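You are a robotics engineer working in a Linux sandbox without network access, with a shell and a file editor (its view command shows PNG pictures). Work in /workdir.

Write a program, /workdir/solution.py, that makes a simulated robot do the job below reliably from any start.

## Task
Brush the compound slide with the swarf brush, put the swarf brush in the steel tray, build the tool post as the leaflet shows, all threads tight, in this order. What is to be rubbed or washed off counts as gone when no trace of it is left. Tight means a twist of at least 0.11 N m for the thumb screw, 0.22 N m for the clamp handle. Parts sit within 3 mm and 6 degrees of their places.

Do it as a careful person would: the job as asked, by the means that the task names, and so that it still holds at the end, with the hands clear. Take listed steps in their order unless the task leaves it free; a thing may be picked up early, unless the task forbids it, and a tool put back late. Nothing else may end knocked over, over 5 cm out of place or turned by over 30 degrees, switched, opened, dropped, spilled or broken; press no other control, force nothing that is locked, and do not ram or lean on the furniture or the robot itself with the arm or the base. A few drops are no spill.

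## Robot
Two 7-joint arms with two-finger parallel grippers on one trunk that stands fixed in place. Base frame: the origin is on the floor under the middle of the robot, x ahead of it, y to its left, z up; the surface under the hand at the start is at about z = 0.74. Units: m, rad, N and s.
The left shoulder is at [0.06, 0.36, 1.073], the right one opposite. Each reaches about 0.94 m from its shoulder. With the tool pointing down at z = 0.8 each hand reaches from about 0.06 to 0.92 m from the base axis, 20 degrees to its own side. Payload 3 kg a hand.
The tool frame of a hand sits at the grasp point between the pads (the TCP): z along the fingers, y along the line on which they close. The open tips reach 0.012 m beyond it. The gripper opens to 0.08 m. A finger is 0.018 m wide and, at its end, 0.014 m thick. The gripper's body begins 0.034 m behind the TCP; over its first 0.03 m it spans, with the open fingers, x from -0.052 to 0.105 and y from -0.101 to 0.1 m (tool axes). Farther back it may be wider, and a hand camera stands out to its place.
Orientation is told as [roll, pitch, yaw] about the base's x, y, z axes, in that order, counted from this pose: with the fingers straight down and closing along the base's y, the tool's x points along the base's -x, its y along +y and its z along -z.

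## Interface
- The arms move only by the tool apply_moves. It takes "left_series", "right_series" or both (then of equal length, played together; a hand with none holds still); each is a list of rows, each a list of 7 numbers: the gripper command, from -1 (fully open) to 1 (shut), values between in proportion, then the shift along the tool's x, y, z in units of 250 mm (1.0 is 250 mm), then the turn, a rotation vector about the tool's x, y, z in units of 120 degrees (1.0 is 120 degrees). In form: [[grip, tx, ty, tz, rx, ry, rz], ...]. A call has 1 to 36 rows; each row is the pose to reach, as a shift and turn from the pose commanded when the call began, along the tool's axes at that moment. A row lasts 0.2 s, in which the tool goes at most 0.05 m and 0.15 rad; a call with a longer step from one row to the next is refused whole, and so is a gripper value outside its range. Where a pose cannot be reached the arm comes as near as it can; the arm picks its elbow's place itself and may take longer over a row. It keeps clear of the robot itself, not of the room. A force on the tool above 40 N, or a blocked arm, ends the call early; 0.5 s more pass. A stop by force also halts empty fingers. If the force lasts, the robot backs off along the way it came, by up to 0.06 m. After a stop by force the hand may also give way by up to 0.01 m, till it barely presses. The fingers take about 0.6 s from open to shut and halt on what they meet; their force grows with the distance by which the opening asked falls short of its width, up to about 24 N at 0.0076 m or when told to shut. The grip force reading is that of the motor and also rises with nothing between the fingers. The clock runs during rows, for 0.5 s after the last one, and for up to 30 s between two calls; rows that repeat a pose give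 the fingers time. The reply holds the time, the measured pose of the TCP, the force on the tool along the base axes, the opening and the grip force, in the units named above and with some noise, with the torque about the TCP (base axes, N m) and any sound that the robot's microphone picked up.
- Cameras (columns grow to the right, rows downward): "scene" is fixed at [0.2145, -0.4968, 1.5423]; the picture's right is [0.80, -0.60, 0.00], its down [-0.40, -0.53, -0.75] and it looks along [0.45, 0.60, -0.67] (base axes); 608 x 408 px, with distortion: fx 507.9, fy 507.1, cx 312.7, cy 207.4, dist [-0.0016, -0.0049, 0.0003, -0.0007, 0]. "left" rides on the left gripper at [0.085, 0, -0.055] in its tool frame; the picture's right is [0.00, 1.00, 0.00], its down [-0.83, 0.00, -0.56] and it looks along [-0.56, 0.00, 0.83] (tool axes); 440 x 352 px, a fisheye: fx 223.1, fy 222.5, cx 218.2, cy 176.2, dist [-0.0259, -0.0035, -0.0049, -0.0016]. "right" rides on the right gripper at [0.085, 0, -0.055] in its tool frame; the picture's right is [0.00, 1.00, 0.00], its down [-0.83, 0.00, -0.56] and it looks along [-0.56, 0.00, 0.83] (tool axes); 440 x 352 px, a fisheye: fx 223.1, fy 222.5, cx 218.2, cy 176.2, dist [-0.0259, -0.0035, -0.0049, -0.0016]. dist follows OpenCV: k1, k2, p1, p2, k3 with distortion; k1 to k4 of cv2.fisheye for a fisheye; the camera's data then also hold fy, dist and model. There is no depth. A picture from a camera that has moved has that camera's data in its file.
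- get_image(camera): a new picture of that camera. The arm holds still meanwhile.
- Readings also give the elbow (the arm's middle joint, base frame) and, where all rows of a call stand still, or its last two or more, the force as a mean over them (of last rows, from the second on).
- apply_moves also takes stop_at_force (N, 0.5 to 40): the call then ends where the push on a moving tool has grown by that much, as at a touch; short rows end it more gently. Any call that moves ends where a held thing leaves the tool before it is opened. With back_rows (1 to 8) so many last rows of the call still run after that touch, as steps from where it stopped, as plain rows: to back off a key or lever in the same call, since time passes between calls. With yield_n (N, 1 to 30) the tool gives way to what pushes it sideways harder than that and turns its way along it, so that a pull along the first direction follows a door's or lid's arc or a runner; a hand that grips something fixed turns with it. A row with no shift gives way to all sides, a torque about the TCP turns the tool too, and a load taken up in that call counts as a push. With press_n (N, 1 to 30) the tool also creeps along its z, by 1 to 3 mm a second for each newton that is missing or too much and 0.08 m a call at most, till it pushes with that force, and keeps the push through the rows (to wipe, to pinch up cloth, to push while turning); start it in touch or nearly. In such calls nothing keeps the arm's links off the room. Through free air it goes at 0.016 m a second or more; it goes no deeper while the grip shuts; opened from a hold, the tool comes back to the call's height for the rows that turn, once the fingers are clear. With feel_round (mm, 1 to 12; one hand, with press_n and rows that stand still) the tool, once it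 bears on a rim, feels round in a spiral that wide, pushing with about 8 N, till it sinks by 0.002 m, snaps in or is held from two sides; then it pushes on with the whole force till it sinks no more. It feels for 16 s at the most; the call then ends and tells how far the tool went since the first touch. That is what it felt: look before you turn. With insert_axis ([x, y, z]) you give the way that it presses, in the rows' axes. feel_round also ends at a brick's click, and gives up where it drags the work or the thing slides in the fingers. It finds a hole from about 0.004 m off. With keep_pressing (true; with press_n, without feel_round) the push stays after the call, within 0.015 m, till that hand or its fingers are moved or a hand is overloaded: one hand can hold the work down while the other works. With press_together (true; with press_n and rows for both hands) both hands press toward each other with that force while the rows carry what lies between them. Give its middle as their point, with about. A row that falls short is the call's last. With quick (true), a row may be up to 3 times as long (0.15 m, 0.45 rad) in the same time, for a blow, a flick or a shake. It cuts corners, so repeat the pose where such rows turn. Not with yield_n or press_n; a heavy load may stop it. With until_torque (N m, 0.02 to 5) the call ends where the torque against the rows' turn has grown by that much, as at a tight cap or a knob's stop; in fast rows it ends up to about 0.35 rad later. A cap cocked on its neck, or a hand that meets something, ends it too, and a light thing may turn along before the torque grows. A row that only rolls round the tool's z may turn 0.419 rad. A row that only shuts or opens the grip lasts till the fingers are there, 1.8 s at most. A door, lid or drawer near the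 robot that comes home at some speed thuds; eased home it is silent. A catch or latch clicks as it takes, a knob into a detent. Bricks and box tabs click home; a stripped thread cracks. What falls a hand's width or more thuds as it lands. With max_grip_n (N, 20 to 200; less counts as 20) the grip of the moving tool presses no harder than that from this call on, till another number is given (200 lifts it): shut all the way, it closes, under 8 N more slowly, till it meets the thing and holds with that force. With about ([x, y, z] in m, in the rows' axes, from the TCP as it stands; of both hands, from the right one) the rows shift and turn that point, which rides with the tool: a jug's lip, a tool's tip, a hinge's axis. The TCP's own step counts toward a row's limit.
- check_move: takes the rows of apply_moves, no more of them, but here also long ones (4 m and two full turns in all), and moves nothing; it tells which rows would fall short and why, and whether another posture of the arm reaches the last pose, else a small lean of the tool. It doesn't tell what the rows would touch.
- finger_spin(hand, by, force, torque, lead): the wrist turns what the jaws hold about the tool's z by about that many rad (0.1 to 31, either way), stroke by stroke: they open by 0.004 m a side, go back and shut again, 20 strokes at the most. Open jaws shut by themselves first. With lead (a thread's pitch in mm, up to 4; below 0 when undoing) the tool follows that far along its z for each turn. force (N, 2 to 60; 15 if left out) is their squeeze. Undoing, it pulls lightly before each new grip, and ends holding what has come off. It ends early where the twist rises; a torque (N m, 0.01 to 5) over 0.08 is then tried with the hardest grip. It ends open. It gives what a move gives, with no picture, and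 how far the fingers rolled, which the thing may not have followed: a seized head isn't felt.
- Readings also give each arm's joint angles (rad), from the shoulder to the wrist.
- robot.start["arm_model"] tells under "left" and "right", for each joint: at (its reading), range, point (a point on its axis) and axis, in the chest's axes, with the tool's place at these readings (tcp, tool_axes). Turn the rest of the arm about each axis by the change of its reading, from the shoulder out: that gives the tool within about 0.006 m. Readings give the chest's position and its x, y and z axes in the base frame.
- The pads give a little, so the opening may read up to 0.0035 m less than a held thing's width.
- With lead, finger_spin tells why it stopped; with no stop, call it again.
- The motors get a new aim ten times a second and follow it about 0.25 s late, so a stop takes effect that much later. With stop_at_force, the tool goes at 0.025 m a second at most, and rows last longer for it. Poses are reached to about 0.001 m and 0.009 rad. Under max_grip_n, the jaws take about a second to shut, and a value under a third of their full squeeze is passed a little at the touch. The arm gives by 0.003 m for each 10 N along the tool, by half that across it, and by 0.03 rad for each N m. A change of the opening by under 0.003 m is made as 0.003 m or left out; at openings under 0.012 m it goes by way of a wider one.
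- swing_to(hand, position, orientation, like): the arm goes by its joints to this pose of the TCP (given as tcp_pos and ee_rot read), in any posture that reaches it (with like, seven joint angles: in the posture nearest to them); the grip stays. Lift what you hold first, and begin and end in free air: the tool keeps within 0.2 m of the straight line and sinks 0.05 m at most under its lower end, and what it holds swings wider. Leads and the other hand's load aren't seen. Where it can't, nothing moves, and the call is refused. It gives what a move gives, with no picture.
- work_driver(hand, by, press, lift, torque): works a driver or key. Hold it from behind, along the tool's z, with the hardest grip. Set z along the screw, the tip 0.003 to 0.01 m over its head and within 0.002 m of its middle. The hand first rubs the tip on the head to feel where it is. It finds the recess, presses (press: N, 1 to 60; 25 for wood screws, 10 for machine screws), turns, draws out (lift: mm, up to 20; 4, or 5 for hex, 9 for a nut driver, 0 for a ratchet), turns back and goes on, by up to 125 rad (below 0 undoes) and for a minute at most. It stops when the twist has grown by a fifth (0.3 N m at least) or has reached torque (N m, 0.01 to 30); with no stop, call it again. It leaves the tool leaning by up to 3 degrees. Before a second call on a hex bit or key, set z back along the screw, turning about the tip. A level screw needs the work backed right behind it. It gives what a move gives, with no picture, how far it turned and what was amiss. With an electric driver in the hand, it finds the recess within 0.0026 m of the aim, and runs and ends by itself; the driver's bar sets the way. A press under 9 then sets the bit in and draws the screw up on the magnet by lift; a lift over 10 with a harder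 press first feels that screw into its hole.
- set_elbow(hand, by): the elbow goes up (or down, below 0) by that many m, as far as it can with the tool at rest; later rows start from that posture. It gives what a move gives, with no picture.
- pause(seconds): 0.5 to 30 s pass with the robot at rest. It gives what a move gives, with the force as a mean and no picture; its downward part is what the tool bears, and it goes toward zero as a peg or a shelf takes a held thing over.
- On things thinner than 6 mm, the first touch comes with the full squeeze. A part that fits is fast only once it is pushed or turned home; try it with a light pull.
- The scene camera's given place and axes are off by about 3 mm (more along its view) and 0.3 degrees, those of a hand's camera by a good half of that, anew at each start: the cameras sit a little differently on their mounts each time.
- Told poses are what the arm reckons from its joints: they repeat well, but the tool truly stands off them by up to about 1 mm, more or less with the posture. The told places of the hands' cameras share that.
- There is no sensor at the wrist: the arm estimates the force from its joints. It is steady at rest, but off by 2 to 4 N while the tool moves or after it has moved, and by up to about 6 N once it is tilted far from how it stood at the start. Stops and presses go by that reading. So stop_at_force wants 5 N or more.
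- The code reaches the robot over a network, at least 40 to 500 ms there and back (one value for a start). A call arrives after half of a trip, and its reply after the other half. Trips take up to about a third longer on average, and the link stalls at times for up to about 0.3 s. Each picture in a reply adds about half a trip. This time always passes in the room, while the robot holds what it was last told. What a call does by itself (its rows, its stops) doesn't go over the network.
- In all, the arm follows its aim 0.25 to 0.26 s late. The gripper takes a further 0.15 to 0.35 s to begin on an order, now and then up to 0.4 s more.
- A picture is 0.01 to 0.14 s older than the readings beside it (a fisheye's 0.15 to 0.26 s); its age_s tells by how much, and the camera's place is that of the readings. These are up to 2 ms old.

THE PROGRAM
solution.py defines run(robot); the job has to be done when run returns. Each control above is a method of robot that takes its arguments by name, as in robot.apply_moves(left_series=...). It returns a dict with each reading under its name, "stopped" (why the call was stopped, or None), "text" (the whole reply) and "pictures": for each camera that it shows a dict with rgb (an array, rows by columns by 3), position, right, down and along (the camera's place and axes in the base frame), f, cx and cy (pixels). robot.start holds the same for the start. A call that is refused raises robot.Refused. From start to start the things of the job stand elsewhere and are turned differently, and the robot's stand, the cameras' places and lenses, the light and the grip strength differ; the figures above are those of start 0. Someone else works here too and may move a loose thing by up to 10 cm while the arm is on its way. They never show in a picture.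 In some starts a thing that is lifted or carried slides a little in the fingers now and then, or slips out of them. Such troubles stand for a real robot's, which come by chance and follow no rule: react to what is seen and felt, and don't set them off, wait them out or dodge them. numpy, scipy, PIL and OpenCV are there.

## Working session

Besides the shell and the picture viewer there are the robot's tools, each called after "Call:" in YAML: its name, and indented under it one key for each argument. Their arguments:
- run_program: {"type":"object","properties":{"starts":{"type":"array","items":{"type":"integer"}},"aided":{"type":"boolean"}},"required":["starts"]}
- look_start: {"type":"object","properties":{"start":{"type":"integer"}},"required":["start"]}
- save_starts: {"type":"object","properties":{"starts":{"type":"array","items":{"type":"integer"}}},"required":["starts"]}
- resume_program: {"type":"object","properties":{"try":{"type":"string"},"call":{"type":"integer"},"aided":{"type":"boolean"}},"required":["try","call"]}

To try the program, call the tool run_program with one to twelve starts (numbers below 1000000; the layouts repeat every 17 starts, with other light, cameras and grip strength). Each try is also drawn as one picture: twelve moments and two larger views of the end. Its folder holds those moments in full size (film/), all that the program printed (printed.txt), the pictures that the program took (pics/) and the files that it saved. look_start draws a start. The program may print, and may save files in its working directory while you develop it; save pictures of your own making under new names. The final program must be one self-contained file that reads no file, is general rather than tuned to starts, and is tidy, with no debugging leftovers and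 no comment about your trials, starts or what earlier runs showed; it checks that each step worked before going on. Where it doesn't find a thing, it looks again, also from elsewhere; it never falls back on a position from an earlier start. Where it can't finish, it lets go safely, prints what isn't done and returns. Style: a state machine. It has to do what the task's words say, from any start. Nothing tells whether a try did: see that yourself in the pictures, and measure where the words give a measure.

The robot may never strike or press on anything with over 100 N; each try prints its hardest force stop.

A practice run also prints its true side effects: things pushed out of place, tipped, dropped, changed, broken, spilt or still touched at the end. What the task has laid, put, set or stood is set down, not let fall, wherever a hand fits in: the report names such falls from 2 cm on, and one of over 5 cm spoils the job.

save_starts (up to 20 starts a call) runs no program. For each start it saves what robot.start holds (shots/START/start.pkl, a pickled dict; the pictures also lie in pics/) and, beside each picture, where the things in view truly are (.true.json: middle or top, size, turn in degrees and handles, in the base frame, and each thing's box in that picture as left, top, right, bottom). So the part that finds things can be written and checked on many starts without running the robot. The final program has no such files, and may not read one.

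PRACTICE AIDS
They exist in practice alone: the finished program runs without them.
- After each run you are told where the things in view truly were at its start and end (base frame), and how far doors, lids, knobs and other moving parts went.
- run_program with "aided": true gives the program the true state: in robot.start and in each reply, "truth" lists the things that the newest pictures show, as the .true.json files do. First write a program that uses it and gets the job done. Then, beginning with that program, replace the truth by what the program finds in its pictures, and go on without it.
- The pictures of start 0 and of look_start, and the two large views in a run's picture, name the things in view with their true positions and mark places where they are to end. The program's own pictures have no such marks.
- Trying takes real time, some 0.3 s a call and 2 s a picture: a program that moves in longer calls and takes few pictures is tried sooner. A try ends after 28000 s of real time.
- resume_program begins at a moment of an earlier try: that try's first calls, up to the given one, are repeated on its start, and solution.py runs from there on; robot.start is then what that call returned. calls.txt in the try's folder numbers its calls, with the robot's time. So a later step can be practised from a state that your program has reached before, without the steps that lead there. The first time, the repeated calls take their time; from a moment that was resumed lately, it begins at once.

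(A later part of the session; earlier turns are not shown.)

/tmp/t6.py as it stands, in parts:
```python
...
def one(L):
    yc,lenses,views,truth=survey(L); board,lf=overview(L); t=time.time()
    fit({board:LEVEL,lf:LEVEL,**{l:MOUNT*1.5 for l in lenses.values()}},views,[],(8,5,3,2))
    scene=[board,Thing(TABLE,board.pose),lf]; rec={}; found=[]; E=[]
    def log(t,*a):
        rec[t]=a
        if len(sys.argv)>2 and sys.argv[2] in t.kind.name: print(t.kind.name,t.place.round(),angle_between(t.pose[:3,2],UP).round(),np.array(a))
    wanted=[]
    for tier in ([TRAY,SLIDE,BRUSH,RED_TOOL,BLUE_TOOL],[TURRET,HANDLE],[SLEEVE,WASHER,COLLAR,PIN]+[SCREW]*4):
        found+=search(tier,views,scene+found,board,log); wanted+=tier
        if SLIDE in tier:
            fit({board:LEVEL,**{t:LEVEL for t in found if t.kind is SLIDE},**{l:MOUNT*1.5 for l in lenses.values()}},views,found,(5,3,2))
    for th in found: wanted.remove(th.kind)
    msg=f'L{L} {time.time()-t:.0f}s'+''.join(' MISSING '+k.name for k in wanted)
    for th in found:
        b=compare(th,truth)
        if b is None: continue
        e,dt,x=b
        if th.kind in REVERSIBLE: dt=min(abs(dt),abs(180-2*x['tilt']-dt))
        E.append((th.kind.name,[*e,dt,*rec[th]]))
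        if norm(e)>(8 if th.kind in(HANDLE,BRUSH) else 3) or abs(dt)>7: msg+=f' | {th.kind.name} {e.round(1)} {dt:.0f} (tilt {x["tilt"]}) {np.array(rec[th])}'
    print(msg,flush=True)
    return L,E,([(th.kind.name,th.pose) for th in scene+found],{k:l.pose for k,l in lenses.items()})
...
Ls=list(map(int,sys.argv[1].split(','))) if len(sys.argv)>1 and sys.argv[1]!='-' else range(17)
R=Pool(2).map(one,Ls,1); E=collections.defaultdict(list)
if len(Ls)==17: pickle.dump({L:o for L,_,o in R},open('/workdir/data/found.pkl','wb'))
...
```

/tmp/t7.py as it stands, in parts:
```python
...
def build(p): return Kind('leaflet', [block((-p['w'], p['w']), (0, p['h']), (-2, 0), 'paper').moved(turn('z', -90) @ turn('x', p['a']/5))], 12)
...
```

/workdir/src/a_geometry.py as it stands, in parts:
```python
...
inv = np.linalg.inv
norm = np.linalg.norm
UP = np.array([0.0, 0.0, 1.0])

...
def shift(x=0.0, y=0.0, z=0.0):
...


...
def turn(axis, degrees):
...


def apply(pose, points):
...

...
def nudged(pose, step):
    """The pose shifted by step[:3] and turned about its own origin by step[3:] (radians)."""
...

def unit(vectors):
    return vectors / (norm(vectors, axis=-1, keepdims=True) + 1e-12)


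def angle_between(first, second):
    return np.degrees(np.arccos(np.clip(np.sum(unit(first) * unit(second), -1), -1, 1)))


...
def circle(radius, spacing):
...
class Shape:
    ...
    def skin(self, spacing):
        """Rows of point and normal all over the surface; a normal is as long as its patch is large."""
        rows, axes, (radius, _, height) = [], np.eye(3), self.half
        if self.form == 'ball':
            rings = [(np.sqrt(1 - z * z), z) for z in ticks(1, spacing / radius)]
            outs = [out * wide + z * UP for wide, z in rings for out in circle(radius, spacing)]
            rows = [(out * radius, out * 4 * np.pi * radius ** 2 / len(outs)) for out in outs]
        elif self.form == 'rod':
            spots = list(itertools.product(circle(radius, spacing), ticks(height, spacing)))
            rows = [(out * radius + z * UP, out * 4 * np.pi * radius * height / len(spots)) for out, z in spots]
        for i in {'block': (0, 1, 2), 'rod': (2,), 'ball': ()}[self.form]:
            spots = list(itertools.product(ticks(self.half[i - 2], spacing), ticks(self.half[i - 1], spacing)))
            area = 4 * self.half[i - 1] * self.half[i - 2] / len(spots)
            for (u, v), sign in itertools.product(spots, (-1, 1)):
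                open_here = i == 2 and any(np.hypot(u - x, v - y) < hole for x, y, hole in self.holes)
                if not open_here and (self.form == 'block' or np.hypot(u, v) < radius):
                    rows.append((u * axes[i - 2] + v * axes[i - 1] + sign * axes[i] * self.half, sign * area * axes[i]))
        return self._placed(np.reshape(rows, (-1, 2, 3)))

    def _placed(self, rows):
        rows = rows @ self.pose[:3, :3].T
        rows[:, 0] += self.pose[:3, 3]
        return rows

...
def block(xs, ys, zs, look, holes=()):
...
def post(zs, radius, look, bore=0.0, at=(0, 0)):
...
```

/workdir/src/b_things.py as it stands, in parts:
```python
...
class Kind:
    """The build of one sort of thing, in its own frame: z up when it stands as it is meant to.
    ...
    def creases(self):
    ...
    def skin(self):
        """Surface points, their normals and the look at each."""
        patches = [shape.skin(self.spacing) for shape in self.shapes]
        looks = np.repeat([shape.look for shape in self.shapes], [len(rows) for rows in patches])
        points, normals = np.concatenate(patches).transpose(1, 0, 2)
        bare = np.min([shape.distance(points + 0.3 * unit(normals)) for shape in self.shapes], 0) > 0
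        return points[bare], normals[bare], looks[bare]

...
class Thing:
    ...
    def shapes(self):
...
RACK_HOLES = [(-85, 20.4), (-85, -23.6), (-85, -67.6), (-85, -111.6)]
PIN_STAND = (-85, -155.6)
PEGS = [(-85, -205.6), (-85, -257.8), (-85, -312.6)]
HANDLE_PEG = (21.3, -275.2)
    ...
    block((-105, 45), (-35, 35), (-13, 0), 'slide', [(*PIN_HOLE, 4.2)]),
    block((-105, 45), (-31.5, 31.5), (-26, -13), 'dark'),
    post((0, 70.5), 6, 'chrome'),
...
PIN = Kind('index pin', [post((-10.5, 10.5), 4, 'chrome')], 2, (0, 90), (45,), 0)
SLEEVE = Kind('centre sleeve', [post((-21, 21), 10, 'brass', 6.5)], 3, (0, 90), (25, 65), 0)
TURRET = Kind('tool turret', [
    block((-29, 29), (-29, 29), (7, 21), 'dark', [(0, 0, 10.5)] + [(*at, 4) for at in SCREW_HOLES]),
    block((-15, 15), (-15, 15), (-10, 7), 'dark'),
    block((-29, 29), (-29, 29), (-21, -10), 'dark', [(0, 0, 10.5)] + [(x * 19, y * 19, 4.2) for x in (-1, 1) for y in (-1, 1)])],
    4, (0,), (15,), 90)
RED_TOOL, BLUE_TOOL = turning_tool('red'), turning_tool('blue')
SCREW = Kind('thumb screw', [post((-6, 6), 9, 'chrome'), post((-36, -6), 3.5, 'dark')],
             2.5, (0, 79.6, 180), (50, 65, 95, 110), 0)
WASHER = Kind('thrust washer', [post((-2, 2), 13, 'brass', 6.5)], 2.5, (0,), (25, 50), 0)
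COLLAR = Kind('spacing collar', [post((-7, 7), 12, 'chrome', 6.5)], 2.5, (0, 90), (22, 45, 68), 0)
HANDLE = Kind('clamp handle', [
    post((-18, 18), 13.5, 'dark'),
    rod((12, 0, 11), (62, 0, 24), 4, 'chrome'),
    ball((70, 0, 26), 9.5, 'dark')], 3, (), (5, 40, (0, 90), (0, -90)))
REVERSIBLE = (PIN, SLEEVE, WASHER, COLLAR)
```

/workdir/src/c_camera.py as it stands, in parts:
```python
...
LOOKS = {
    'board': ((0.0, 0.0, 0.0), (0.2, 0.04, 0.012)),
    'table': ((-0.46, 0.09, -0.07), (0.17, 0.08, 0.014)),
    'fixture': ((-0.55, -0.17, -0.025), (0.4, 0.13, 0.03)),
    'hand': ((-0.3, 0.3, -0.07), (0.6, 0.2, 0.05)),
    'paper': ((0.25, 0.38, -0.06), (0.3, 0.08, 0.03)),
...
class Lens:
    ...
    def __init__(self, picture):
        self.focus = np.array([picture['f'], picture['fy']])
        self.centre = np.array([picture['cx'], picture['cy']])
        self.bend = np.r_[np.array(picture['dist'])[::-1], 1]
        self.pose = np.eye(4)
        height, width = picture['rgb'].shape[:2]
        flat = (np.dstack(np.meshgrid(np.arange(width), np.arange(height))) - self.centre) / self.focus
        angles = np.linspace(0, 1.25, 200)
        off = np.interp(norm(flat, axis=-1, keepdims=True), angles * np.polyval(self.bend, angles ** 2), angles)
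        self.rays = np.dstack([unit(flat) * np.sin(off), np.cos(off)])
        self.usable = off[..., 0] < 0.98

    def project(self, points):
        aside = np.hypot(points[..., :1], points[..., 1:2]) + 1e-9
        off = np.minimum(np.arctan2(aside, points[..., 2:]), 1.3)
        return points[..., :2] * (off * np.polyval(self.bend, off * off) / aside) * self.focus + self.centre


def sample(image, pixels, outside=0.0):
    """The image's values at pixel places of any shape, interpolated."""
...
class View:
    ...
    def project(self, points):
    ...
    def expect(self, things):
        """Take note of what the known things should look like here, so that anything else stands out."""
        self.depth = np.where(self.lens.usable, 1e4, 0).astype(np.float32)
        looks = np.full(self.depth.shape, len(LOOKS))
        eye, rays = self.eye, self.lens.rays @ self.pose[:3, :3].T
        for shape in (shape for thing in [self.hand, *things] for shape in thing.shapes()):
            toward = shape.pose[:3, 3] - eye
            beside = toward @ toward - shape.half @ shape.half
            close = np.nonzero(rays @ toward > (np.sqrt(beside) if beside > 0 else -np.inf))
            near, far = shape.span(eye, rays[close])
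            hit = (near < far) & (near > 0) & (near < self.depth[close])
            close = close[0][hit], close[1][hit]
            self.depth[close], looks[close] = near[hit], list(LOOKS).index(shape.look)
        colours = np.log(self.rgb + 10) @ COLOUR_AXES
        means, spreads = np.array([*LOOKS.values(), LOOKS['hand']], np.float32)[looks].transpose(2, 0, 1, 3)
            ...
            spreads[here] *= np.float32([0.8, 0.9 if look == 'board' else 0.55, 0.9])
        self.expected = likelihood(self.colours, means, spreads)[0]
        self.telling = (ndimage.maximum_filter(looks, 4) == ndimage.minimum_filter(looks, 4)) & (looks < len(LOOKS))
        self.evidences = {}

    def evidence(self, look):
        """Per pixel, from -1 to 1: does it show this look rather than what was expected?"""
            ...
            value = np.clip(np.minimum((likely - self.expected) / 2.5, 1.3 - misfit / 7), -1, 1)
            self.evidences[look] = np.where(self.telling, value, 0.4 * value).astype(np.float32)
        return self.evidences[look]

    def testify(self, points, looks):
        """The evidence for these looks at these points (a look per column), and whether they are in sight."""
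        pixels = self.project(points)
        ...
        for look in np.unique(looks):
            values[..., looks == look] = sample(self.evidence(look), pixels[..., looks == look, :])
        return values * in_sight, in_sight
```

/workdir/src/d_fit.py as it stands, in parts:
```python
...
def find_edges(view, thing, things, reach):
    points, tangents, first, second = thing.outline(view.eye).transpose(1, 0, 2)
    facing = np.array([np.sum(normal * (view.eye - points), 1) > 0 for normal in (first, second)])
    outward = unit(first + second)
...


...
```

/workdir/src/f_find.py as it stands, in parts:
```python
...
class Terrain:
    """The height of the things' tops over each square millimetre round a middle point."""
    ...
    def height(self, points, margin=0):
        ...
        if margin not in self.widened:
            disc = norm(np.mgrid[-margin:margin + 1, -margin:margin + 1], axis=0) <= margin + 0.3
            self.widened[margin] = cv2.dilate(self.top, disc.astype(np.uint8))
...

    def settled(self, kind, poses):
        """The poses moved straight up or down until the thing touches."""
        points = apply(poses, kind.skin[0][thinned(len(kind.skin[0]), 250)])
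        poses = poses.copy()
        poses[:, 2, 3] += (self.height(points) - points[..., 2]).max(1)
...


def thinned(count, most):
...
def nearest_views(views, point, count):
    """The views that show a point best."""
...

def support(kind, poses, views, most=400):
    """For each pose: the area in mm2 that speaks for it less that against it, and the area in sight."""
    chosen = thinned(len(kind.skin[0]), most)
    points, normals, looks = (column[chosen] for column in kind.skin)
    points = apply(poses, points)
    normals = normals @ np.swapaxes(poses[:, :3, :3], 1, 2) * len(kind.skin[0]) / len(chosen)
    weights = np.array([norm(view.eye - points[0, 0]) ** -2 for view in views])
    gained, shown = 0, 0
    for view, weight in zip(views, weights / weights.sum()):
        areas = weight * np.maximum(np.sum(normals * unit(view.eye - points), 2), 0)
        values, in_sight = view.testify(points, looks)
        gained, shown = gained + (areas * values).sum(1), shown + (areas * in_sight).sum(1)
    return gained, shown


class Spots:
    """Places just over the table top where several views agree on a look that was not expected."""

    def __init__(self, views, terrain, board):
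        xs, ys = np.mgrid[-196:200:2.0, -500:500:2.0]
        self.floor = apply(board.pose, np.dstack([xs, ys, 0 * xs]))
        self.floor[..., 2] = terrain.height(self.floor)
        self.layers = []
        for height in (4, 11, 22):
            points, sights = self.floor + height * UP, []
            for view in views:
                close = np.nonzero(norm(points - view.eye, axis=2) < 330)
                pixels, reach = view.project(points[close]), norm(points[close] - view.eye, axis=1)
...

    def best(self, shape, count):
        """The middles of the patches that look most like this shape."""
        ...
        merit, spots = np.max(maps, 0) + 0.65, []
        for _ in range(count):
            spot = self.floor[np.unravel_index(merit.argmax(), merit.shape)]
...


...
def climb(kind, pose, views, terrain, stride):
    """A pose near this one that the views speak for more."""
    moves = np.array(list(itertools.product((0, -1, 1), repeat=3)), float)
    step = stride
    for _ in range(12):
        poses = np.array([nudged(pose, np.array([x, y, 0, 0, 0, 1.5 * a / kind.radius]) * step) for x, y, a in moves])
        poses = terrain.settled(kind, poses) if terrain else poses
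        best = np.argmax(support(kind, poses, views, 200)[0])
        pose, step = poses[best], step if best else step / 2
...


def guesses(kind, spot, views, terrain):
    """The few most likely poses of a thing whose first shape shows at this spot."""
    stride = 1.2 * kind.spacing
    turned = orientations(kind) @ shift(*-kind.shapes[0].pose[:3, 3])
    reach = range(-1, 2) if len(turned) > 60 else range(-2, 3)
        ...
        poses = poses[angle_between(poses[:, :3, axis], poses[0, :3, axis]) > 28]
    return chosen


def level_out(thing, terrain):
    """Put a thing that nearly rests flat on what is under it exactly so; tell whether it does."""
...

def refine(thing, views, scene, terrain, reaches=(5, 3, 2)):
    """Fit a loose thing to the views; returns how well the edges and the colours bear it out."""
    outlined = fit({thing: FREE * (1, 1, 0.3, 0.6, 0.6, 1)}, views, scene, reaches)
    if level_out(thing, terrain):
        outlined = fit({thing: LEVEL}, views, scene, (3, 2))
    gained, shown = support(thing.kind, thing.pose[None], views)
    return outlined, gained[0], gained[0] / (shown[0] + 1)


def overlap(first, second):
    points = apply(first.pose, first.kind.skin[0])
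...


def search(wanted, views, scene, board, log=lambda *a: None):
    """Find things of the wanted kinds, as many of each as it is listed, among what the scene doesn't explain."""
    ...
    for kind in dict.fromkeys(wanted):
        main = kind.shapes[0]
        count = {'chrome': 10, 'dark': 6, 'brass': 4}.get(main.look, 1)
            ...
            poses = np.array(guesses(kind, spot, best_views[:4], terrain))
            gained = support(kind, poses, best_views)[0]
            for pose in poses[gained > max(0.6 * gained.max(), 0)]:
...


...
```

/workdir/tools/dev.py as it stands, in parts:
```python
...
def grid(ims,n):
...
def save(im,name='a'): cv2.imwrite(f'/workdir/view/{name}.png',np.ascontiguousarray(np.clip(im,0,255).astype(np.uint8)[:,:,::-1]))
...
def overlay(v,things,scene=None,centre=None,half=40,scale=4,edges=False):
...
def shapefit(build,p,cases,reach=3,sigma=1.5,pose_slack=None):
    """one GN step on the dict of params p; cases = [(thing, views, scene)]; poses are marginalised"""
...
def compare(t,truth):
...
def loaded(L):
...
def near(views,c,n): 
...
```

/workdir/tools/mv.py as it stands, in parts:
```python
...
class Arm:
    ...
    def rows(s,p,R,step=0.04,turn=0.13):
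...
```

View /workdir/view/a.png

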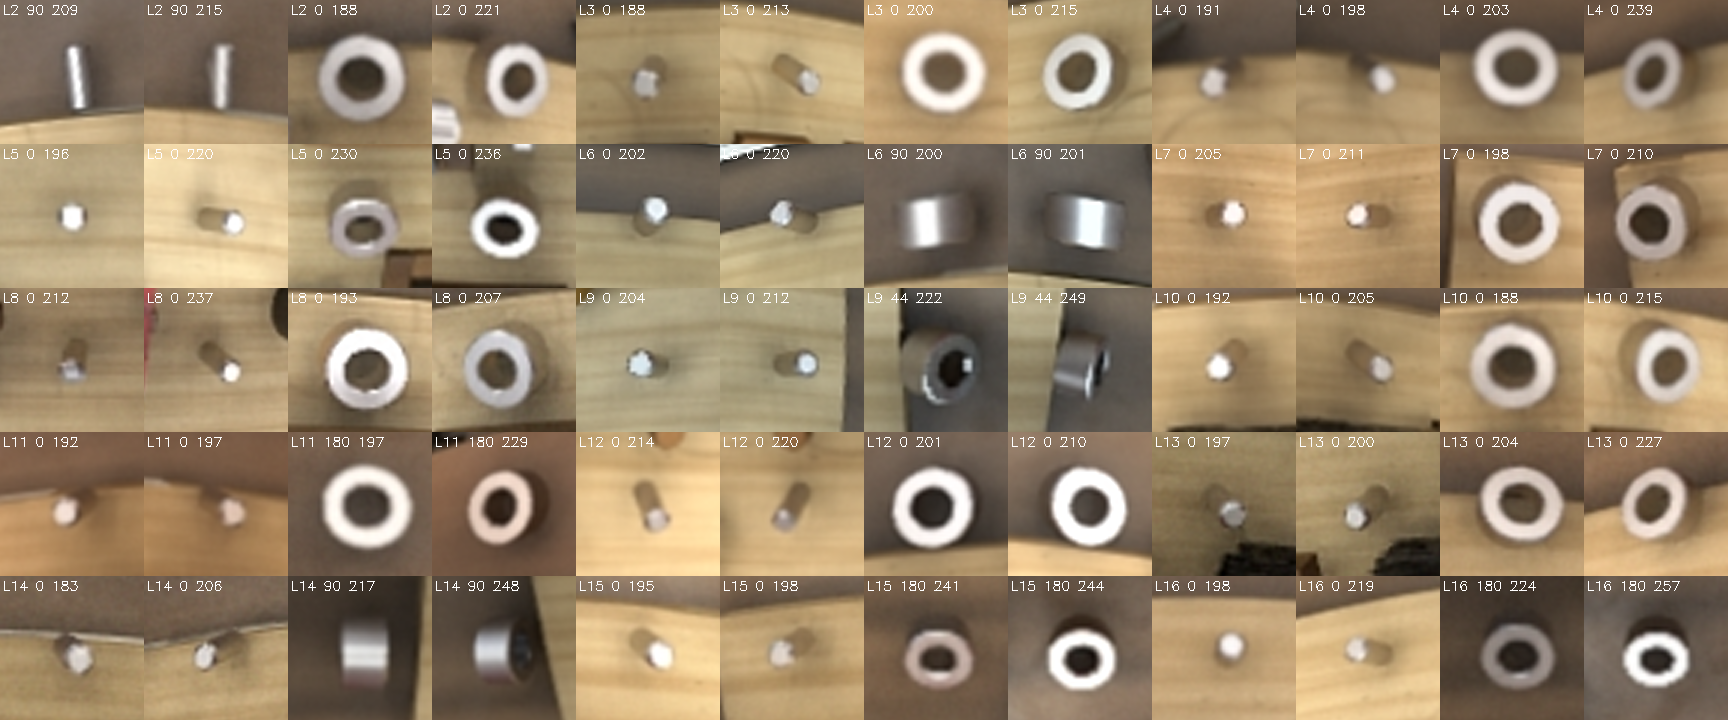

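```bash
cd /workdir; python - <<'E'
import re
def sub(f,a,b,n=1):
    s=open(f).read(); assert a in s,(f,a); open(f,'w').write(s.replace(a,b))
sub('src/a_geometry.py','''                open_here = i == 2 and any(np.hypot(u - x, v - y) < hole for x, y, hole in self.holes)
                if not open_here and (self.form == 'block' or np.hypot(u, v) < radius):
''','''                if self.form == 'block' or np.hypot(u, v) < radius:
''')
sub('src/a_geometry.py','''    def _placed(self, rows):''','''    def looks_at(self, points):
        """The look of points on the surface: the mouth of a hole is just a shade."""
        local, looks = apply(inv(self.pose), points), np.full(len(points), self.look, object)
        for x, y, radius in self.holes:
            looks[np.hypot(local[:, 0] - x, local[:, 1] - y) < radius] = 'shade'
        return looks.astype(str)

    def _placed(self, rows):''')
sub('src/b_things.py','''        looks = np.repeat([shape.look for shape in self.shapes], [len(rows) for rows in patches])
''','''        looks = np.concatenate([shape.looks_at(rows[:, 0]) for shape, rows in zip(self.shapes, patches)])
''')
sub('src/b_things.py',"block((-105, 45), (-31.5, 31.5), (-26, -13), 'dark')","block((-101, 41), (-30.5, 30.5), (-26, -13), 'dark')")
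sub('src/c_camera.py','''        self.evidences = {}
''','''        shade = np.clip((means - self.colours)[..., 0] / 0.3 - 0.4, -1, 0.5)
        self.evidences = {'shade': np.where(self.telling, shade, 0.4 * shade).astype(np.float32)}
''')
sub('src/c_camera.py','''        """The evidence for these looks at these points (a look per column), and whether they are in sight."""''','''        """The evidence for these looks at these points, and whether they are in sight."""''')
sub('src/c_camera.py','''            values[..., looks == look] = sample(self.evidence(look), pixels[..., looks == look, :])
''','''            values[looks == look] = sample(self.evidence(look), pixels[looks == look])
''')
s=open('src/f_find.py').read()
a=s.index("def support"); b=s.index("class Spots")
s=s[:a]+'''def support(kind, poses, views, most=400):
    """For each pose: the area in mm2 that speaks for it less that against it, and the area in sight.

    Bright steel shows as such only where it mirrors the room; where it mirrors the table it is just a shade.
    """
    chosen = thinned(len(kind.skin[0]), most)
    points, normals, looks = (column[chosen] for column in kind.skin)
    patches = norm(normals, axis=1) * len(kind.skin[0]) / len(chosen)
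    points, normals = apply(poses, points), unit(normals) @ np.swapaxes(poses[:, :3, :3], 1, 2)
    weights = np.array([norm(view.eye - points[0, 0]) ** -2 for view in views])
    gained, shown = 0, 0
    for view, weight in zip(views, weights / weights.sum()):
        back = unit(view.eye - points)
        facing = np.maximum(np.sum(normals * back, 2), 0)
        pixels, dim = view.project(points), 2 * facing * normals[..., 2] < back[..., 2]
        areas = weight * patches * facing * (sample(view.depth, pixels) > norm(points - view.eye, axis=2) - 6)
        for look in np.unique(looks):
            here = looks == look
            values = sample(view.evidence(look), pixels[:, here])
            if look == 'chrome':
                values = np.where(dim[:, here], sample(view.evidence('shade'), pixels[:, here]), values)
            gained = gained + (areas[:, here] * values).sum(1)
        shown = shown + areas.sum(1)
    return gained, shown


'''+s[b:]
s=s.replace('''    moves = np.array(list(itertools.product((0, -1, 1), repeat=3)), float)
''','''    moves = [(x, y, 0, 0, 0, z) for x, y, z in itertools.product((0, -1, 1), repeat=3)]
    if kind.leans:
        moves += [(x * way, y * way, 0, y, -x, 0) for x, y, _ in circle(1, 0.8) for way in (-0.5, 0, 0.5)]
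    moves = np.array(moves) * np.repeat([1, 1.5 / kind.radius], 3)
''').replace("nudged(pose, np.array([x, y, 0, 0, 0, 1.5 * a / kind.radius]) * step) for x, y, a in moves","nudged(pose, move * step) for move in moves")
open('src/f_find.py','w').write(s)
s=open('src/c_camera.py').read()
s=s[:s.index("\n    def testify")]
open('src/c_camera.py','w').write(s)
E
export OMP_NUM_THREADS=1 OPENBLAS_NUM_THREADS=1; time python /tmp/t6.py 7,13 handle | cut -c1-420
```

```text
clamp handle [605.  14. 767.] 85.0 [  0.37 138.23   0.09]
clamp handle [576.  26. 755.] 78.0 [  0.29 130.38   0.09]
clamp handle [577.  31. 753.] 89.0 [  0.3  124.06   0.08]
clamp handle [572.  31. 756.] 86.0 [ 0.31 87.37  0.07]
clamp handle [596.  -1. 762.] 91.0 [  0.4  144.45   0.1 ]
clamp handle [588.   0. 764.] 46.0 [ 0.32 67.75  0.05]
L13 27s MISSING clamp handle | compound slide [6.9 0.1 1.3] 3 (tilt 0) [   0.41 6259.33    0.61] | index pin [ -19.6 -272.5   -6.6] 75 (tilt 0) [ 0.55 95.07  0.58]
clamp handle [842. 277. 766.] 93.0 [  0.3  784.59   0.46]
clamp handle [835. 278. 769.] 97.0 [  0.23 644.83   0.37]
clamp handle [828. 275. 771.] 93.0 [  0.23 590.35   0.36]
clamp handle [800. 259. 768.] 87.0 [  0.29 824.85   0.47]
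clamp handle [804. 263. 775.] 101.0 [  0.3  810.96   0.48]
clamp handle [810. 263. 777.] 104.0 [  0.28 721.89   0.43]
clamp handle [830. 248. 765.] 81.0 [  0.28 709.18   0.42]
clamp handle [831. 251. 768.] 85.0 [  0.26 697.43   0.41]
clamp handle [834. 262. 771.] 106.0 [  0.26 703.1    0.4 ]
clamp handle [811. 285. 770.] 91.0 [  0.31 713.65   0.46]
clamp handle [831. 286. 770.] 97.0 [  0.29 352.45   0.21]
clamp handle [835. 279. 770.] 76.0 [  0.26 637.73   0.37]
clamp handle [835. 276. 769.] 91.0 [  0.28 574.54   0.34]
clamp handle [835. 276. 768.] 96.0 [  0.26 610.58   0.37]
L7 28s MISSING clamp handle | index pin [ -31.2 -383.9   -1.6] 76 (tilt 0) [ 0.58 96.5   0.6 ]
real	0m29.069s
user	0m52.634s
sys	0m0.345s
```

```bash
cd /workdir; sed -i 's/\[TURRET,HANDLE\],\[SLEEVE/[TURRET],[HANDLE],[SLEEVE/' /tmp/t6.py; sed 's/^R=Pool(2).map(one,Ls,1)/import cProfile,pstats; cProfile.run("R=[one(Ls[0])]","\/tmp\/p"); pstats.Stats("\/tmp\/p").sort_stats("cumtime").print_stats(22)/' /tmp/t6.py > /tmp/t6p.py; export OMP_NUM_THREADS=1 OPENBLAS_NUM_THREADS=1; python /tmp/t6p.py 7 handle | cut -c1-150 | grep -v '^$'
```

```text
L7 29s MISSING clamp handle | index pin [ -31.2 -383.9   -1.6] 76 (tilt 0) [ 0.58 96.5   0.6 ]
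Sun Jan  3 11:46:08 2027    /tmp/p
         4083453 function calls (4083445 primitive calls) in 29.213 seconds
   Ordered by: cumulative time
   List reduced from 375 to 22 due to restriction <22>
   ncalls  tottime  percall  cumtime  percall filename:lineno(function)
        1    0.000    0.000   29.233   29.233 {built-in method builtins.exec}
        1    0.001    0.001   29.233   29.233 <string>:1(<module>)
        1    0.001    0.001   29.232   29.232 /tmp/t6p.py:4(one)
        4    0.004    0.001   28.105    7.026 <string>:769(search)
       55    0.018    0.000   17.174    0.312 <string>:721(guesses)
     1780    2.841    0.002   14.463    0.008 <string>:623(support)
      165    0.153    0.001   13.453    0.082 <string>:704(climb)
   195985    5.786    0.000    5.786    0.000 {method 'reduce' of 'numpy.ufunc' objects}
      141    0.140    0.001    4.875    0.035 <string>:520(fit)
    16161    0.635    0.000    4.374    0.000 <string>:412(project)
       94    0.002    0.000    4.282    0.046 <string>:755(refine)
     2020    0.347    0.000    4.110    0.002 <string>:492(find_edges)
       48    1.991    0.041    4.002    0.083 <string>:435(expect)
    16161    3.218    0.000    3.709    0.000 <string>:380(project)
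    22622    0.458    0.000    2.240    0.000 <string>:62(unit)
    32685    0.222    0.000    2.227    0.000 <string>:386(sample)
     2020    0.979    0.000    2.215    0.001 <string>:420(shows)
       12    0.452    0.038    1.552    0.129 <string>:665(best)
     1631    0.083    0.000    1.502    0.001 <string>:603(settled)
```

```bash
cd /workdir; python - <<'E'
import re,glob
for f in glob.glob('src/*.py'):
    s=open(f).read()
    s=s.replace("norm = np.linalg.norm\n","")
    s=s.replace('''def unit(vectors):
    return vectors / (norm(vectors, axis=-1, keepdims=True) + 1e-12)''','''def dot(first, second):
    return np.einsum('...i,...i', first, second)


def norm(vectors):
    return np.sqrt(dot(vectors, vectors))


def unit(vectors):
    return vectors / (norm(vectors)[..., None] + 1e-12)''')
    s=s.replace("norm(flat, axis=-1, keepdims=True)","norm(flat)[..., None]")
    s=s.replace("norm(np.mgrid[-margin:margin + 1, -margin:margin + 1], axis=0)","np.hypot(*np.mgrid[-margin:margin + 1, -margin:margin + 1])")
    s=re.sub(r"(norm\((?:[^()]|\((?:[^()]|\([^()]*\))*\))*?), axis=-?\d\)",r"\1)",s)
    s=s.replace("np.sum(unit(first) * unit(second), -1)","dot(unit(first), unit(second))").replace("np.sum(normal * (view.eye - points), 1)","dot(normal, view.eye - points)").replace("np.sum(normals * back, 2)","dot(normals, back)")
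    s=s.replace("aside = np.hypot(points[..., :1], points[..., 1:2]) + 1e-9","aside = norm(points[..., :2])[..., None] + 1e-9")
    s=s.replace("points, normals = apply(poses, points), unit(normals) @ np.swapaxes(poses[:, :3, :3], 1, 2)","points, normals = apply(poses, points), unit(normals) @ np.swapaxes(poses[:, :3, :3], 1, 2)")
    open(f,'w').write(s)
E
grep -n "axis=" src/*.py; cat > /tmp/v4.py <<'E'
exec(open('/workdir/tools/dev.py').read())
ims=[]
for L in (7,11,13,15):
    views,truth,scene=loaded(L); scene=[t for t in scene if t.kind.radius>45 and t.kind is not HANDLE]
    x=[x for x in truth if 'handle' in x['name']][0]; c=np.array(x['centre'])*1000; print(x)
    for v in near(views,c,2):
        v.expect(scene); ims.append(overlay(v,[],centre=c,half=70,scale=2)); raw=v.raw
        for look in('dark','chrome'):
            v.raw=np.dstack([v.evidence(look)*127+128]*3); ims.append(overlay(v,[],centre=c,half=70,scale=2))
save(grid(ims,6))
E
python /tmp/v4.py
```

```text
{'name': 'clamp handle', 'centre': [0.815, -0.245, 0.761], 'size': [0.094, 0.028, 0.054], 'yaw': 122.0, 'tilt': 91, 'foot_top_z': [0.737, 0.784]}
{'name': 'clamp handle', 'centre': [0.796, -0.403, 0.76], 'size': [0.094, 0.028, 0.054], 'yaw': 165.0, 'tilt': 92, 'foot_top_z': [0.736, 0.784]}
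{'name': 'clamp handle', 'centre': [0.594, -0.164, 0.759], 'size': [0.094, 0.028, 0.054], 'yaw': 79.0, 'tilt': 95, 'foot_top_z': [0.735, 0.784]}
{'name': 'clamp handle', 'centre': [0.595, -0.046, 0.759], 'size': [0.094, 0.028, 0.054], 'yaw': 78.0, 'tilt': 90, 'foot_top_z': [0.738, 0.781]}
```

View /workdir/view/a.png

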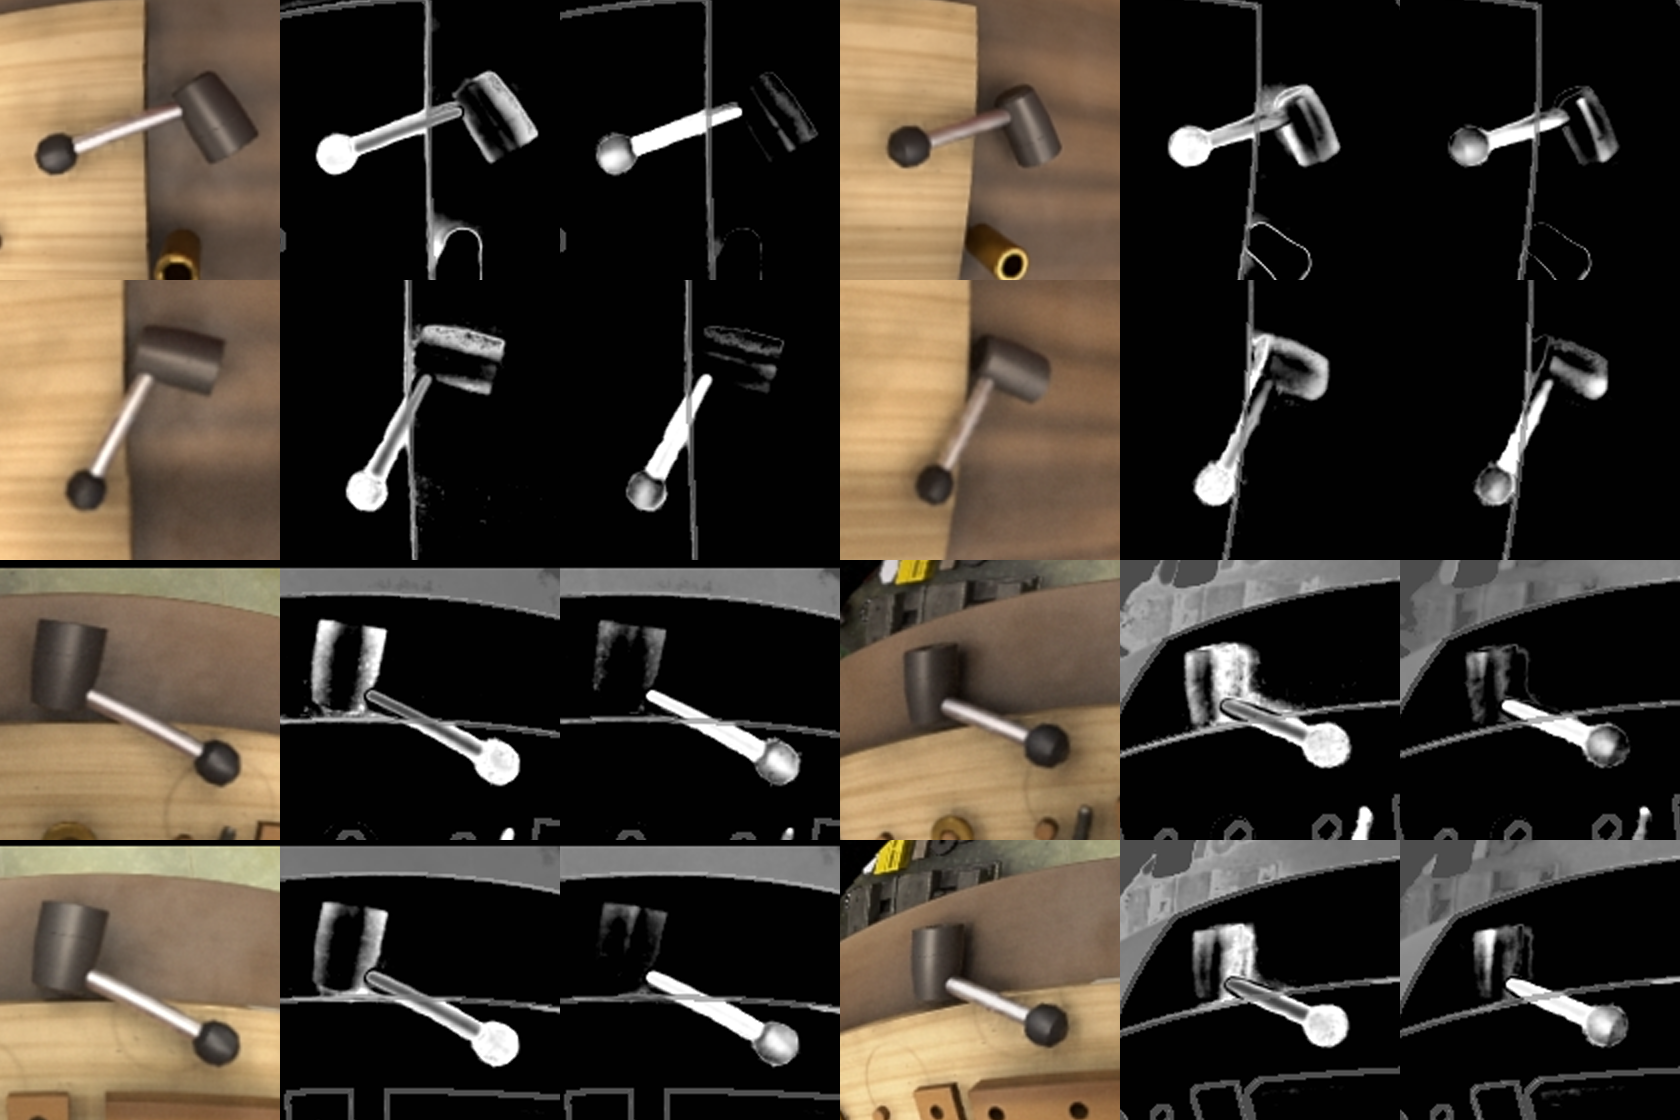

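```bash
cd /workdir; cat > tools/ed.py <<'E'
def sub(f,a,b):
    f='/workdir/src/'+f if '/' not in f else f
    s=open(f).read(); assert s.count(a)>=1,(f,a); open(f,'w').write(s.replace(a,b))
def between(f,a,b,new):
    f='/workdir/src/'+f if '/' not in f else f
    s=open(f).read(); i=s.index(a); j=len(s) if b is None else s.index(b,i+1); open(f,'w').write(s[:i]+new+s[j:])
E
python - <<'E'
exec(open('/workdir/tools/ed.py').read())
sub('c_camera.py','''            self.evidences[look] = np.where(self.telling''','''            if look == 'dark':
                value[self.on_table] = np.maximum(value[self.on_table], -0.3)
            self.evidences[look] = np.where(self.telling''')
sub('c_camera.py',"        self.expected = likelihood","        self.on_table = looks == list(LOOKS).index('table')\n        self.expected = likelihood")
sub('f_find.py',"for height in (4, 11, 22):","for height in (4, 11, 22, 42):")
sub('f_find.py','''def guesses(kind, spot, views, terrain):
    """The few most likely poses of a thing whose first shape shows at this spot."""''','''def guesses(kind, shape, spot, views, terrain):
    """The few most likely poses of a thing, one shape of which shows at this spot."""''')
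sub('f_find.py',"-kind.shapes[0].pose","-shape.pose")
between('f_find.py',"        main = kind.shapes[0]","            gained = support",'''        telltales = [shape for shape in kind.shapes if shape is kind.shapes[0] or shape.form == 'ball']
        for shape, spot in ((shape, spot) for shape in telltales for spot in spots.best(shape)):
            best_views = nearest_views(views, spot + 10 * UP, 5)
            poses = np.array(guesses(kind, shape, spot, best_views[:3], terrain))
''')
sub('f_find.py',"def best(self, shape, count):","def best(self, shape):")
sub('f_find.py',"for _ in range(count):","for _ in range({'chrome': 10, 'dark': 3, 'brass': 4}.get(shape.look, 1)):")
sub('f_find.py',"support(kind, poses, views, 200)","support(kind, poses, views, 150)")
sub('b_things.py',"(5, 40, (0, 90), (0, -90))","(5, 40, (0, 90), (0, -90), (-9, 90), (-9, -90))")
E
export OMP_NUM_THREADS=1 OPENBLAS_NUM_THREADS=1; time python /tmp/t6.py | cut -c1-420
```

```text
L0 17s | clamp handle [-0.5 -6.7  5.6] 80 (tilt 4) [  0.55 500.65   0.29]
L1 17s | clamp handle [-1.  -7.2  6.5] 81 (tilt 4) [  0.55 429.63   0.25]
L2 18s | clamp handle [-0.9 -7.1  5.3] 79 (tilt 4) [  0.51 496.21   0.29] | index pin [  13.7 -152.5   15. ] 0 (tilt 90) [ 0.37 65.92  0.39]
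L3 18s | swarf brush [ 0.5  0.9 -3. ] 9 (tilt 1) [   0.46 2769.2     0.56]
L5 18s | clamp handle [-0.9 -6.4  5.2] 80 (tilt 4) [  0.53 472.17   0.28]
L4 19s | clamp handle [-0.9 -7.2  5.3] 79 (tilt 4) [  0.5  454.62   0.27] | index pin [  13.4 -103.7   -6. ] 90 (tilt 0) [ 0.46 58.36  0.35]
L6 18s | clamp handle [-0.8 -6.1  4.8] 78 (tilt 4) [  0.55 497.41   0.29]
L7 18s | thrust washer [-1.  -0.1  1.4] 45 (tilt 0) [  0.59 172.82   0.43] | index pin [ 85.7  76.8 -25.2] 89 (tilt 0) [ 0.54 62.58  0.38]
L9 18s | clamp handle [-1.3 -6.6  5.1] 78 (tilt 4) [  0.56 522.31   0.31] | spacing collar [ 84.3 514.5  14. ] 46 (tilt 44) [  0.42 114.59   0.33] | index pin [ -6.1 457.8  -4.2] 69 (tilt 0) [ 0.79 57.64  0.35]
L8 18s | clamp handle [-0.6 -6.4  4.9] 78 (tilt 4) [  0.55 486.43   0.29]
L10 17s | clamp handle [-1.6 -7.2  6.5] 84 (tilt 4) [  0.55 414.25   0.24] | thrust washer [-1.7 -0.1  2.1] 46 (tilt 0) [  0.52 164.26   0.41] | index pin [ 136.7 -262.4    0.9] 86 (tilt 0) [ 0.42 71.05  0.42]
L11 17s | index pin [ 242.7 -134.9   -2.8] 76 (tilt 0) [ 0.39 67.36  0.4 ]
L13 18s
L12 18s
L15 18s | thrust washer [-2.1 -0.6  2.1] 45 (tilt 0) [  0.53 174.54   0.44]
L14 18s | clamp handle [-1.2 -7.   5. ] 79 (tilt 4) [  0.53 505.44   0.3 ] | thrust washer [-0.6 -0.2  0.6] 19 (tilt 0) [  0.7  188.69   0.4 ] | index pin [  5.2 -79.   -6. ] 90 (tilt 0) [ 0.52 68.05  0.41]
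L16 18s | clamp handle [-1.6 -6.3  5.2] 78 (tilt 4) [  0.52 498.8    0.29]
tray            17 med [-0.3 -0.4 -0.   0. ] mad [0.7 0.9 0.  0. ] min [0.58, 10467.1, 0.62] med [0.73, 11294.58, 0.66]
compound slide  17 med [0.  0.7 0.3 0. ] mad [0.5 0.5 0.  0. ] min [0.59, 6968.33, 0.65] med [0.71, 7400.32, 0.69]
swarf brush     17 med [-1.2  1.5  0.9  2.6] mad [1.4 0.8 0.7 0.7] min [0.44, 2333.07, 0.47] med [0.48, 2554.54, 0.51]
red tool        17 med [ 0.  -0.1 -0.2  0.3] mad [0.4 0.5 0.4 0.2] min [0.73, 1004.9, 0.68] med [0.79, 1109.62, 0.75]
blue tool       17 med [ 0.1 -0.4 -0.1  0.6] mad [0.8 0.7 0.8 0.5] min [0.53, 799.55, 0.61] med [0.8, 959.27, 0.75]
tool turret     17 med [-0.3 -0.1 -0.   0. ] mad [0.5 0.8 0.  0. ] min [0.54, 1033.41, 0.22] med [0.75, 3629.33, 0.72]
clamp handle    17 med [-0.8 -6.4  5.  78.3] mad [0.6 1.1 0.9 2.8] min [0.5, 336.55, 0.24] med [0.55, 496.21, 0.29]
centre sleeve   17 med [ 0.3 -0.3 -0.   0. ] mad [0.5 0.5 0.  0. ] min [0.69, 306.52, 0.49] med [0.74, 385.9, 0.58]
spacing collar  17 med [-0.  0. -0.  0.] mad [0.4 0.4 0.  0. ] min [0.42, 103.45, 0.28] med [0.75, 252.95, 0.49]
thumb screw     68 med [-0.1  0.   0.2 -0.4] mad [0.8 0.8 0.  0. ] min [0.6, 66.63, 0.15] med [0.7, 226.2, 0.52]
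thrust washer   17 med [-0.6 -0.1 -0.6  2.2] mad [0.6 0.4 0.3 0.5] min [0.52, 164.26, 0.4] med [0.8, 219.65, 0.46]
index pin       17 med [ 0.7 -0.4  0.5  0. ] mad [2.2 1.1 0.  0. ] min [0.37, 33.31, 0.27] med [0.64, 53.08, 0.4]
real	2m43.524s
user	5m6.204s
sys	0m0.637s
```

```bash
cd /workdir; python - <<'E'
exec(open('/workdir/tools/ed.py').read())
sub('f_find.py','''        points = apply(poses, kind.skin[0][thinned(len(kind.skin[0]), 250)])
''','''        solid = kind.skin[0][kind.skin[2] != 'shade']
        points = apply(poses, solid[thinned(len(solid), 250)])
''')
sub('b_things.py',"REVERSIBLE = (PIN, SLEEVE, WASHER, COLLAR)\n",'''REVERSIBLE = (PIN, SLEEVE, WASHER, COLLAR)

# Where the board's holes and pegs hold parts upright.
STANDS = {SCREW: [shift(*at, 36) for at in RACK_HOLES], PIN: [shift(*PIN_STAND, 10.5)],
          SLEEVE: [shift(*PEGS[0], 21)], WASHER: [shift(*PEGS[1], 9)], COLLAR: [shift(*PEGS[2], 7)],
          HANDLE: [shift(*HANDLE_PEG, 18)]}
''')
between('f_find.py',"def refine(","def overlap",'''def refine(thing, views, scene, terrain, reaches=(5, 3, 2)):
    """Fit a loose thing to the views; returns how well the edges and the colours bear it out."""
    outlined = fit({thing: FREE * (1, 1, 0.3, 0.6, 0.6, 1)}, views, scene, reaches)
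    if level_out(thing, terrain):
        outlined = fit({thing: LEVEL}, views, scene, (3, 2))
    gained, shown = support(thing.kind, thing.pose[None], views)
    return outlined, gained[0], gained[0] / (shown[0] + 1)


''')
between('f_find.py',"def search(",None,'''def on_stand(kind, stand, views):
    """The most likely pose of a thing that is on this stand."""
    poses = stand @ np.array([turn('z', angle) for angle in np.arange(0, kind.repeat or 1, 5)])
    return poses[[np.argmax(support(kind, poses, views)[0])]]


def search(wanted, views, scene, board, log=lambda *a: None):
    """Find things of the wanted kinds, as many of each as it is listed, among what the scene doesn't explain."""
    for view in views:
        view.expect(scene)
    terrain = Terrain(board.place, scene)
    spots, offers = Spots(views, terrain, board), []
    for kind in dict.fromkeys(wanted):
        leads = [(shape, spot) for shape in kind.shapes if shape is kind.shapes[0] or shape.form == 'ball'
                 for spot in spots.best(shape)]
        leads += [(None, board.pose @ stand) for stand in STANDS.get(kind, [])]
        for shape, lead in leads:
            best_views = nearest_views(views, lead + 10 * UP if shape else lead[:3, 3], 5)
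            poses = guesses(kind, shape, lead, best_views[:3], terrain) if shape else on_stand(kind, lead, best_views)
            gained = support(kind, poses, best_views)[0]
            for pose in poses[gained > max(0.6 * gained.max(), 0)]:
                thing = Thing(kind, pose)
                outlined, gained, share = refine(thing, best_views, scene, terrain)
                log(thing, outlined, gained, share)
                if outlined > 0.35 and share > 0.1:
                    offers.append((gained * (outlined - 0.3) ** 2, thing))
    found, missing = [], list(wanted)
    for _, thing in sorted(offers, key=lambda offer: -offer[0]):
        if thing.kind in missing and not any(overlap(thing, other) or overlap(other, thing) for other in found):
            found.append(thing)
            missing.remove(thing.kind)
    return found


def best_rectangle(views, shade, face, poses):
    """The pose at which a block's upper face has most of a shade within its rim, as against just outside it."""
    points, _, first, second = face.creases(45).transpose(1, 0, 2)
    upper = np.maximum(first @ face.pose[:3, 2], second @ face.pose[:3, 2]) > 0.9
    points, outward = points[upper], (first + second - face.pose[:3, 2])[upper]
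    contrast = 0
    for view in views:
        image = cv2.GaussianBlur(view.rgb @ np.float32(shade), (0, 0), 2.5)
        inner, outer = (sample(image, view.project(apply(poses, points + side * outward))) for side in (-14, 14))
        contrast = contrast + np.clip(inner - outer, -20, 60).mean(1)
    return poses[np.argmax(contrast)], contrast.max() / len(views)


def spread_over(xs, ys, height, headings):
    places = np.array([shift(x, y, height) for x in xs for y in ys])
    return (places[:, None] @ np.array([turn('z', angle) for angle in headings])).reshape(-1, 4, 4)
''')
sub('f_find.py',"    return chosen\n","    return np.array(chosen)\n")
E
cat > /tmp/t8.py <<'E'
exec(open('/workdir/tools/dev.py').read())
D={L:loaded(L) for L in range(2,17)}
def cases_for(kind,ok,init=None,n=6):
    cs=[]
    for L,(views,truth,scene) in D.items():
        for t in scene:
            if t.kind is kind:
                if init: init(L,t,scene)
                e,dt,x=compare(t,truth)
                if ok(e,dt,x): cs.append((t,near(views,t.place,n),scene))
    return cs
def run(name,build,p,cs,slack,pose_slack=None,it=5):
    for i in range(it):
        K=build(p); o=[]
        for t,vs,sc in cs: t.kind=K; o.append(fit({t:slack},vs,sc,(3,2)))
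        p,sd=shapefit(build,p,cs,3,1.5,slack if pose_slack is None else pose_slack)
    print(name,len(cs),round(np.mean(o),3),{k:round(float(v),1) for k,v in p.items()}); return p
good=lambda e,dt,x: norm(e)<2.5 and (abs(dt)<6 or abs(dt)>174)
if __name__=='__main__':
    ims=[]
    def look(cs,half,n=3):
        for t,vs,sc in cs[:n]: ims.extend(overlay(v,[t],sc,t.place,half,144/half) for v in vs[:2])
    cs=cases_for(PIN,good); run('pin',lambda p:Kind('pin',[post((-10.5,p['t']),p['r'],'chrome')],2),dict(t=10.5,r=4),cs,LEVEL); look(cs,24,1)
    cs=cases_for(SLEEVE,good); run('sleeve',lambda p:Kind('s',[post((-21,p['t']),p['r'],'brass',p['b'])],3),dict(t=21,r=10,b=6.5),cs,LEVEL); look(cs,36,2)
    cs=cases_for(COLLAR,lambda e,dt,x:good(e,dt,x) and abs(dt)<6 and x['tilt']==0); run('collar',lambda p:Kind('s',[post((-7,p['t']),p['r'],'chrome',p['b'])],2.5),dict(t=7,r=12,b=6.5),cs,LEVEL); look(cs,24,1)
    cs=cases_for(WASHER,good,lambda L,t,sc:setattr(t,'pose',sc[0].pose@STANDS[WASHER][0])); run('washer',lambda p:Kind('s',[post((-2,p['t']),p['r'],'brass',p['b'])],2.5),dict(t=2,r=13,b=6.5),cs,LEVEL); look(cs,24,2)
    cs=cases_for(SCREW,good); run('screw',lambda p:Kind('s',[post((p['h0'],p['h1']),p['r'],'chrome'),post((p['e'],p['h0']),p['s'],'dark')],2.5),dict(h0=-6,h1=6,r=9,e=-36,s=3.5),cs,LEVEL); look(cs,30,3)
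    cs=cases_for(TURRET,good); run('turret',lambda p:Kind('s',[block((-p['w'],p['w']),(-p['w'],p['w']),(p['z1'],p['z2']),'dark',[(0,0,p['b'])]+[(x*p['h'],y*p['h'],p['hr']) for x in(-1,1) for y in(-1,1)]),block((-p['c'],p['c']),(-p['c'],p['c']),(p['z0'],p['z1']),'dark'),block((-p['w'],p['w']),(-p['w'],p['w']),(-21,p['z0']),'dark')],4),dict(w=29,z0=-10,z1=7,z2=21,b=10.5,h=22.5,hr=4,c=15),cs,LEVEL); look(cs,60,3)
    cs=cases_for(RED_TOOL,good)+cases_for(BLUE_TOOL,good); run('tool',lambda p:Kind('s',[block((-52,p['e']),(-p['w'],p['w']),(-p['h'],p['h']),'red'),block((p['e'],p['t']),(p['t0'],p['t1']),(-6,p['th']),'tip')],4),dict(e=44,w=6,h=6,t=56,t0=-5,t1=6,th=6),cs,FREE*.3); look(cs[::9],75,3)
    save(grid(ims,6))
E
python /tmp/t8.py
```

```text
pin 8 0.707 {'t': 10.5, 'r': 3.3}
sleeve 15 0.785 {'t': 19.8, 'r': 9.4, 'b': 6.5}
collar 9 0.824 {'t': 6.5, 'r': 11.4, 'b': 6.2}
washer 15 0.763 {'t': 1.3, 'r': 12.8, 'b': 5.8}
screw 60 0.729 {'h0': -8.0, 'h1': 2.6, 'r': 8.6, 'e': -37.8, 's': 3.6}
turret 14 0.752 {'w': 29.0, 'z0': -10.1, 'z1': 6.7, 'z2': 21.0, 'b': 10.1, 'h': 22.7, 'hr': 4.1, 'c': 16.4}
tool 29 0.808 {'e': 44.1, 'w': 5.9, 'h': 5.7, 't': 55.9, 't0': -4.9, 't1': 6.3, 'th': 4.8}
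```

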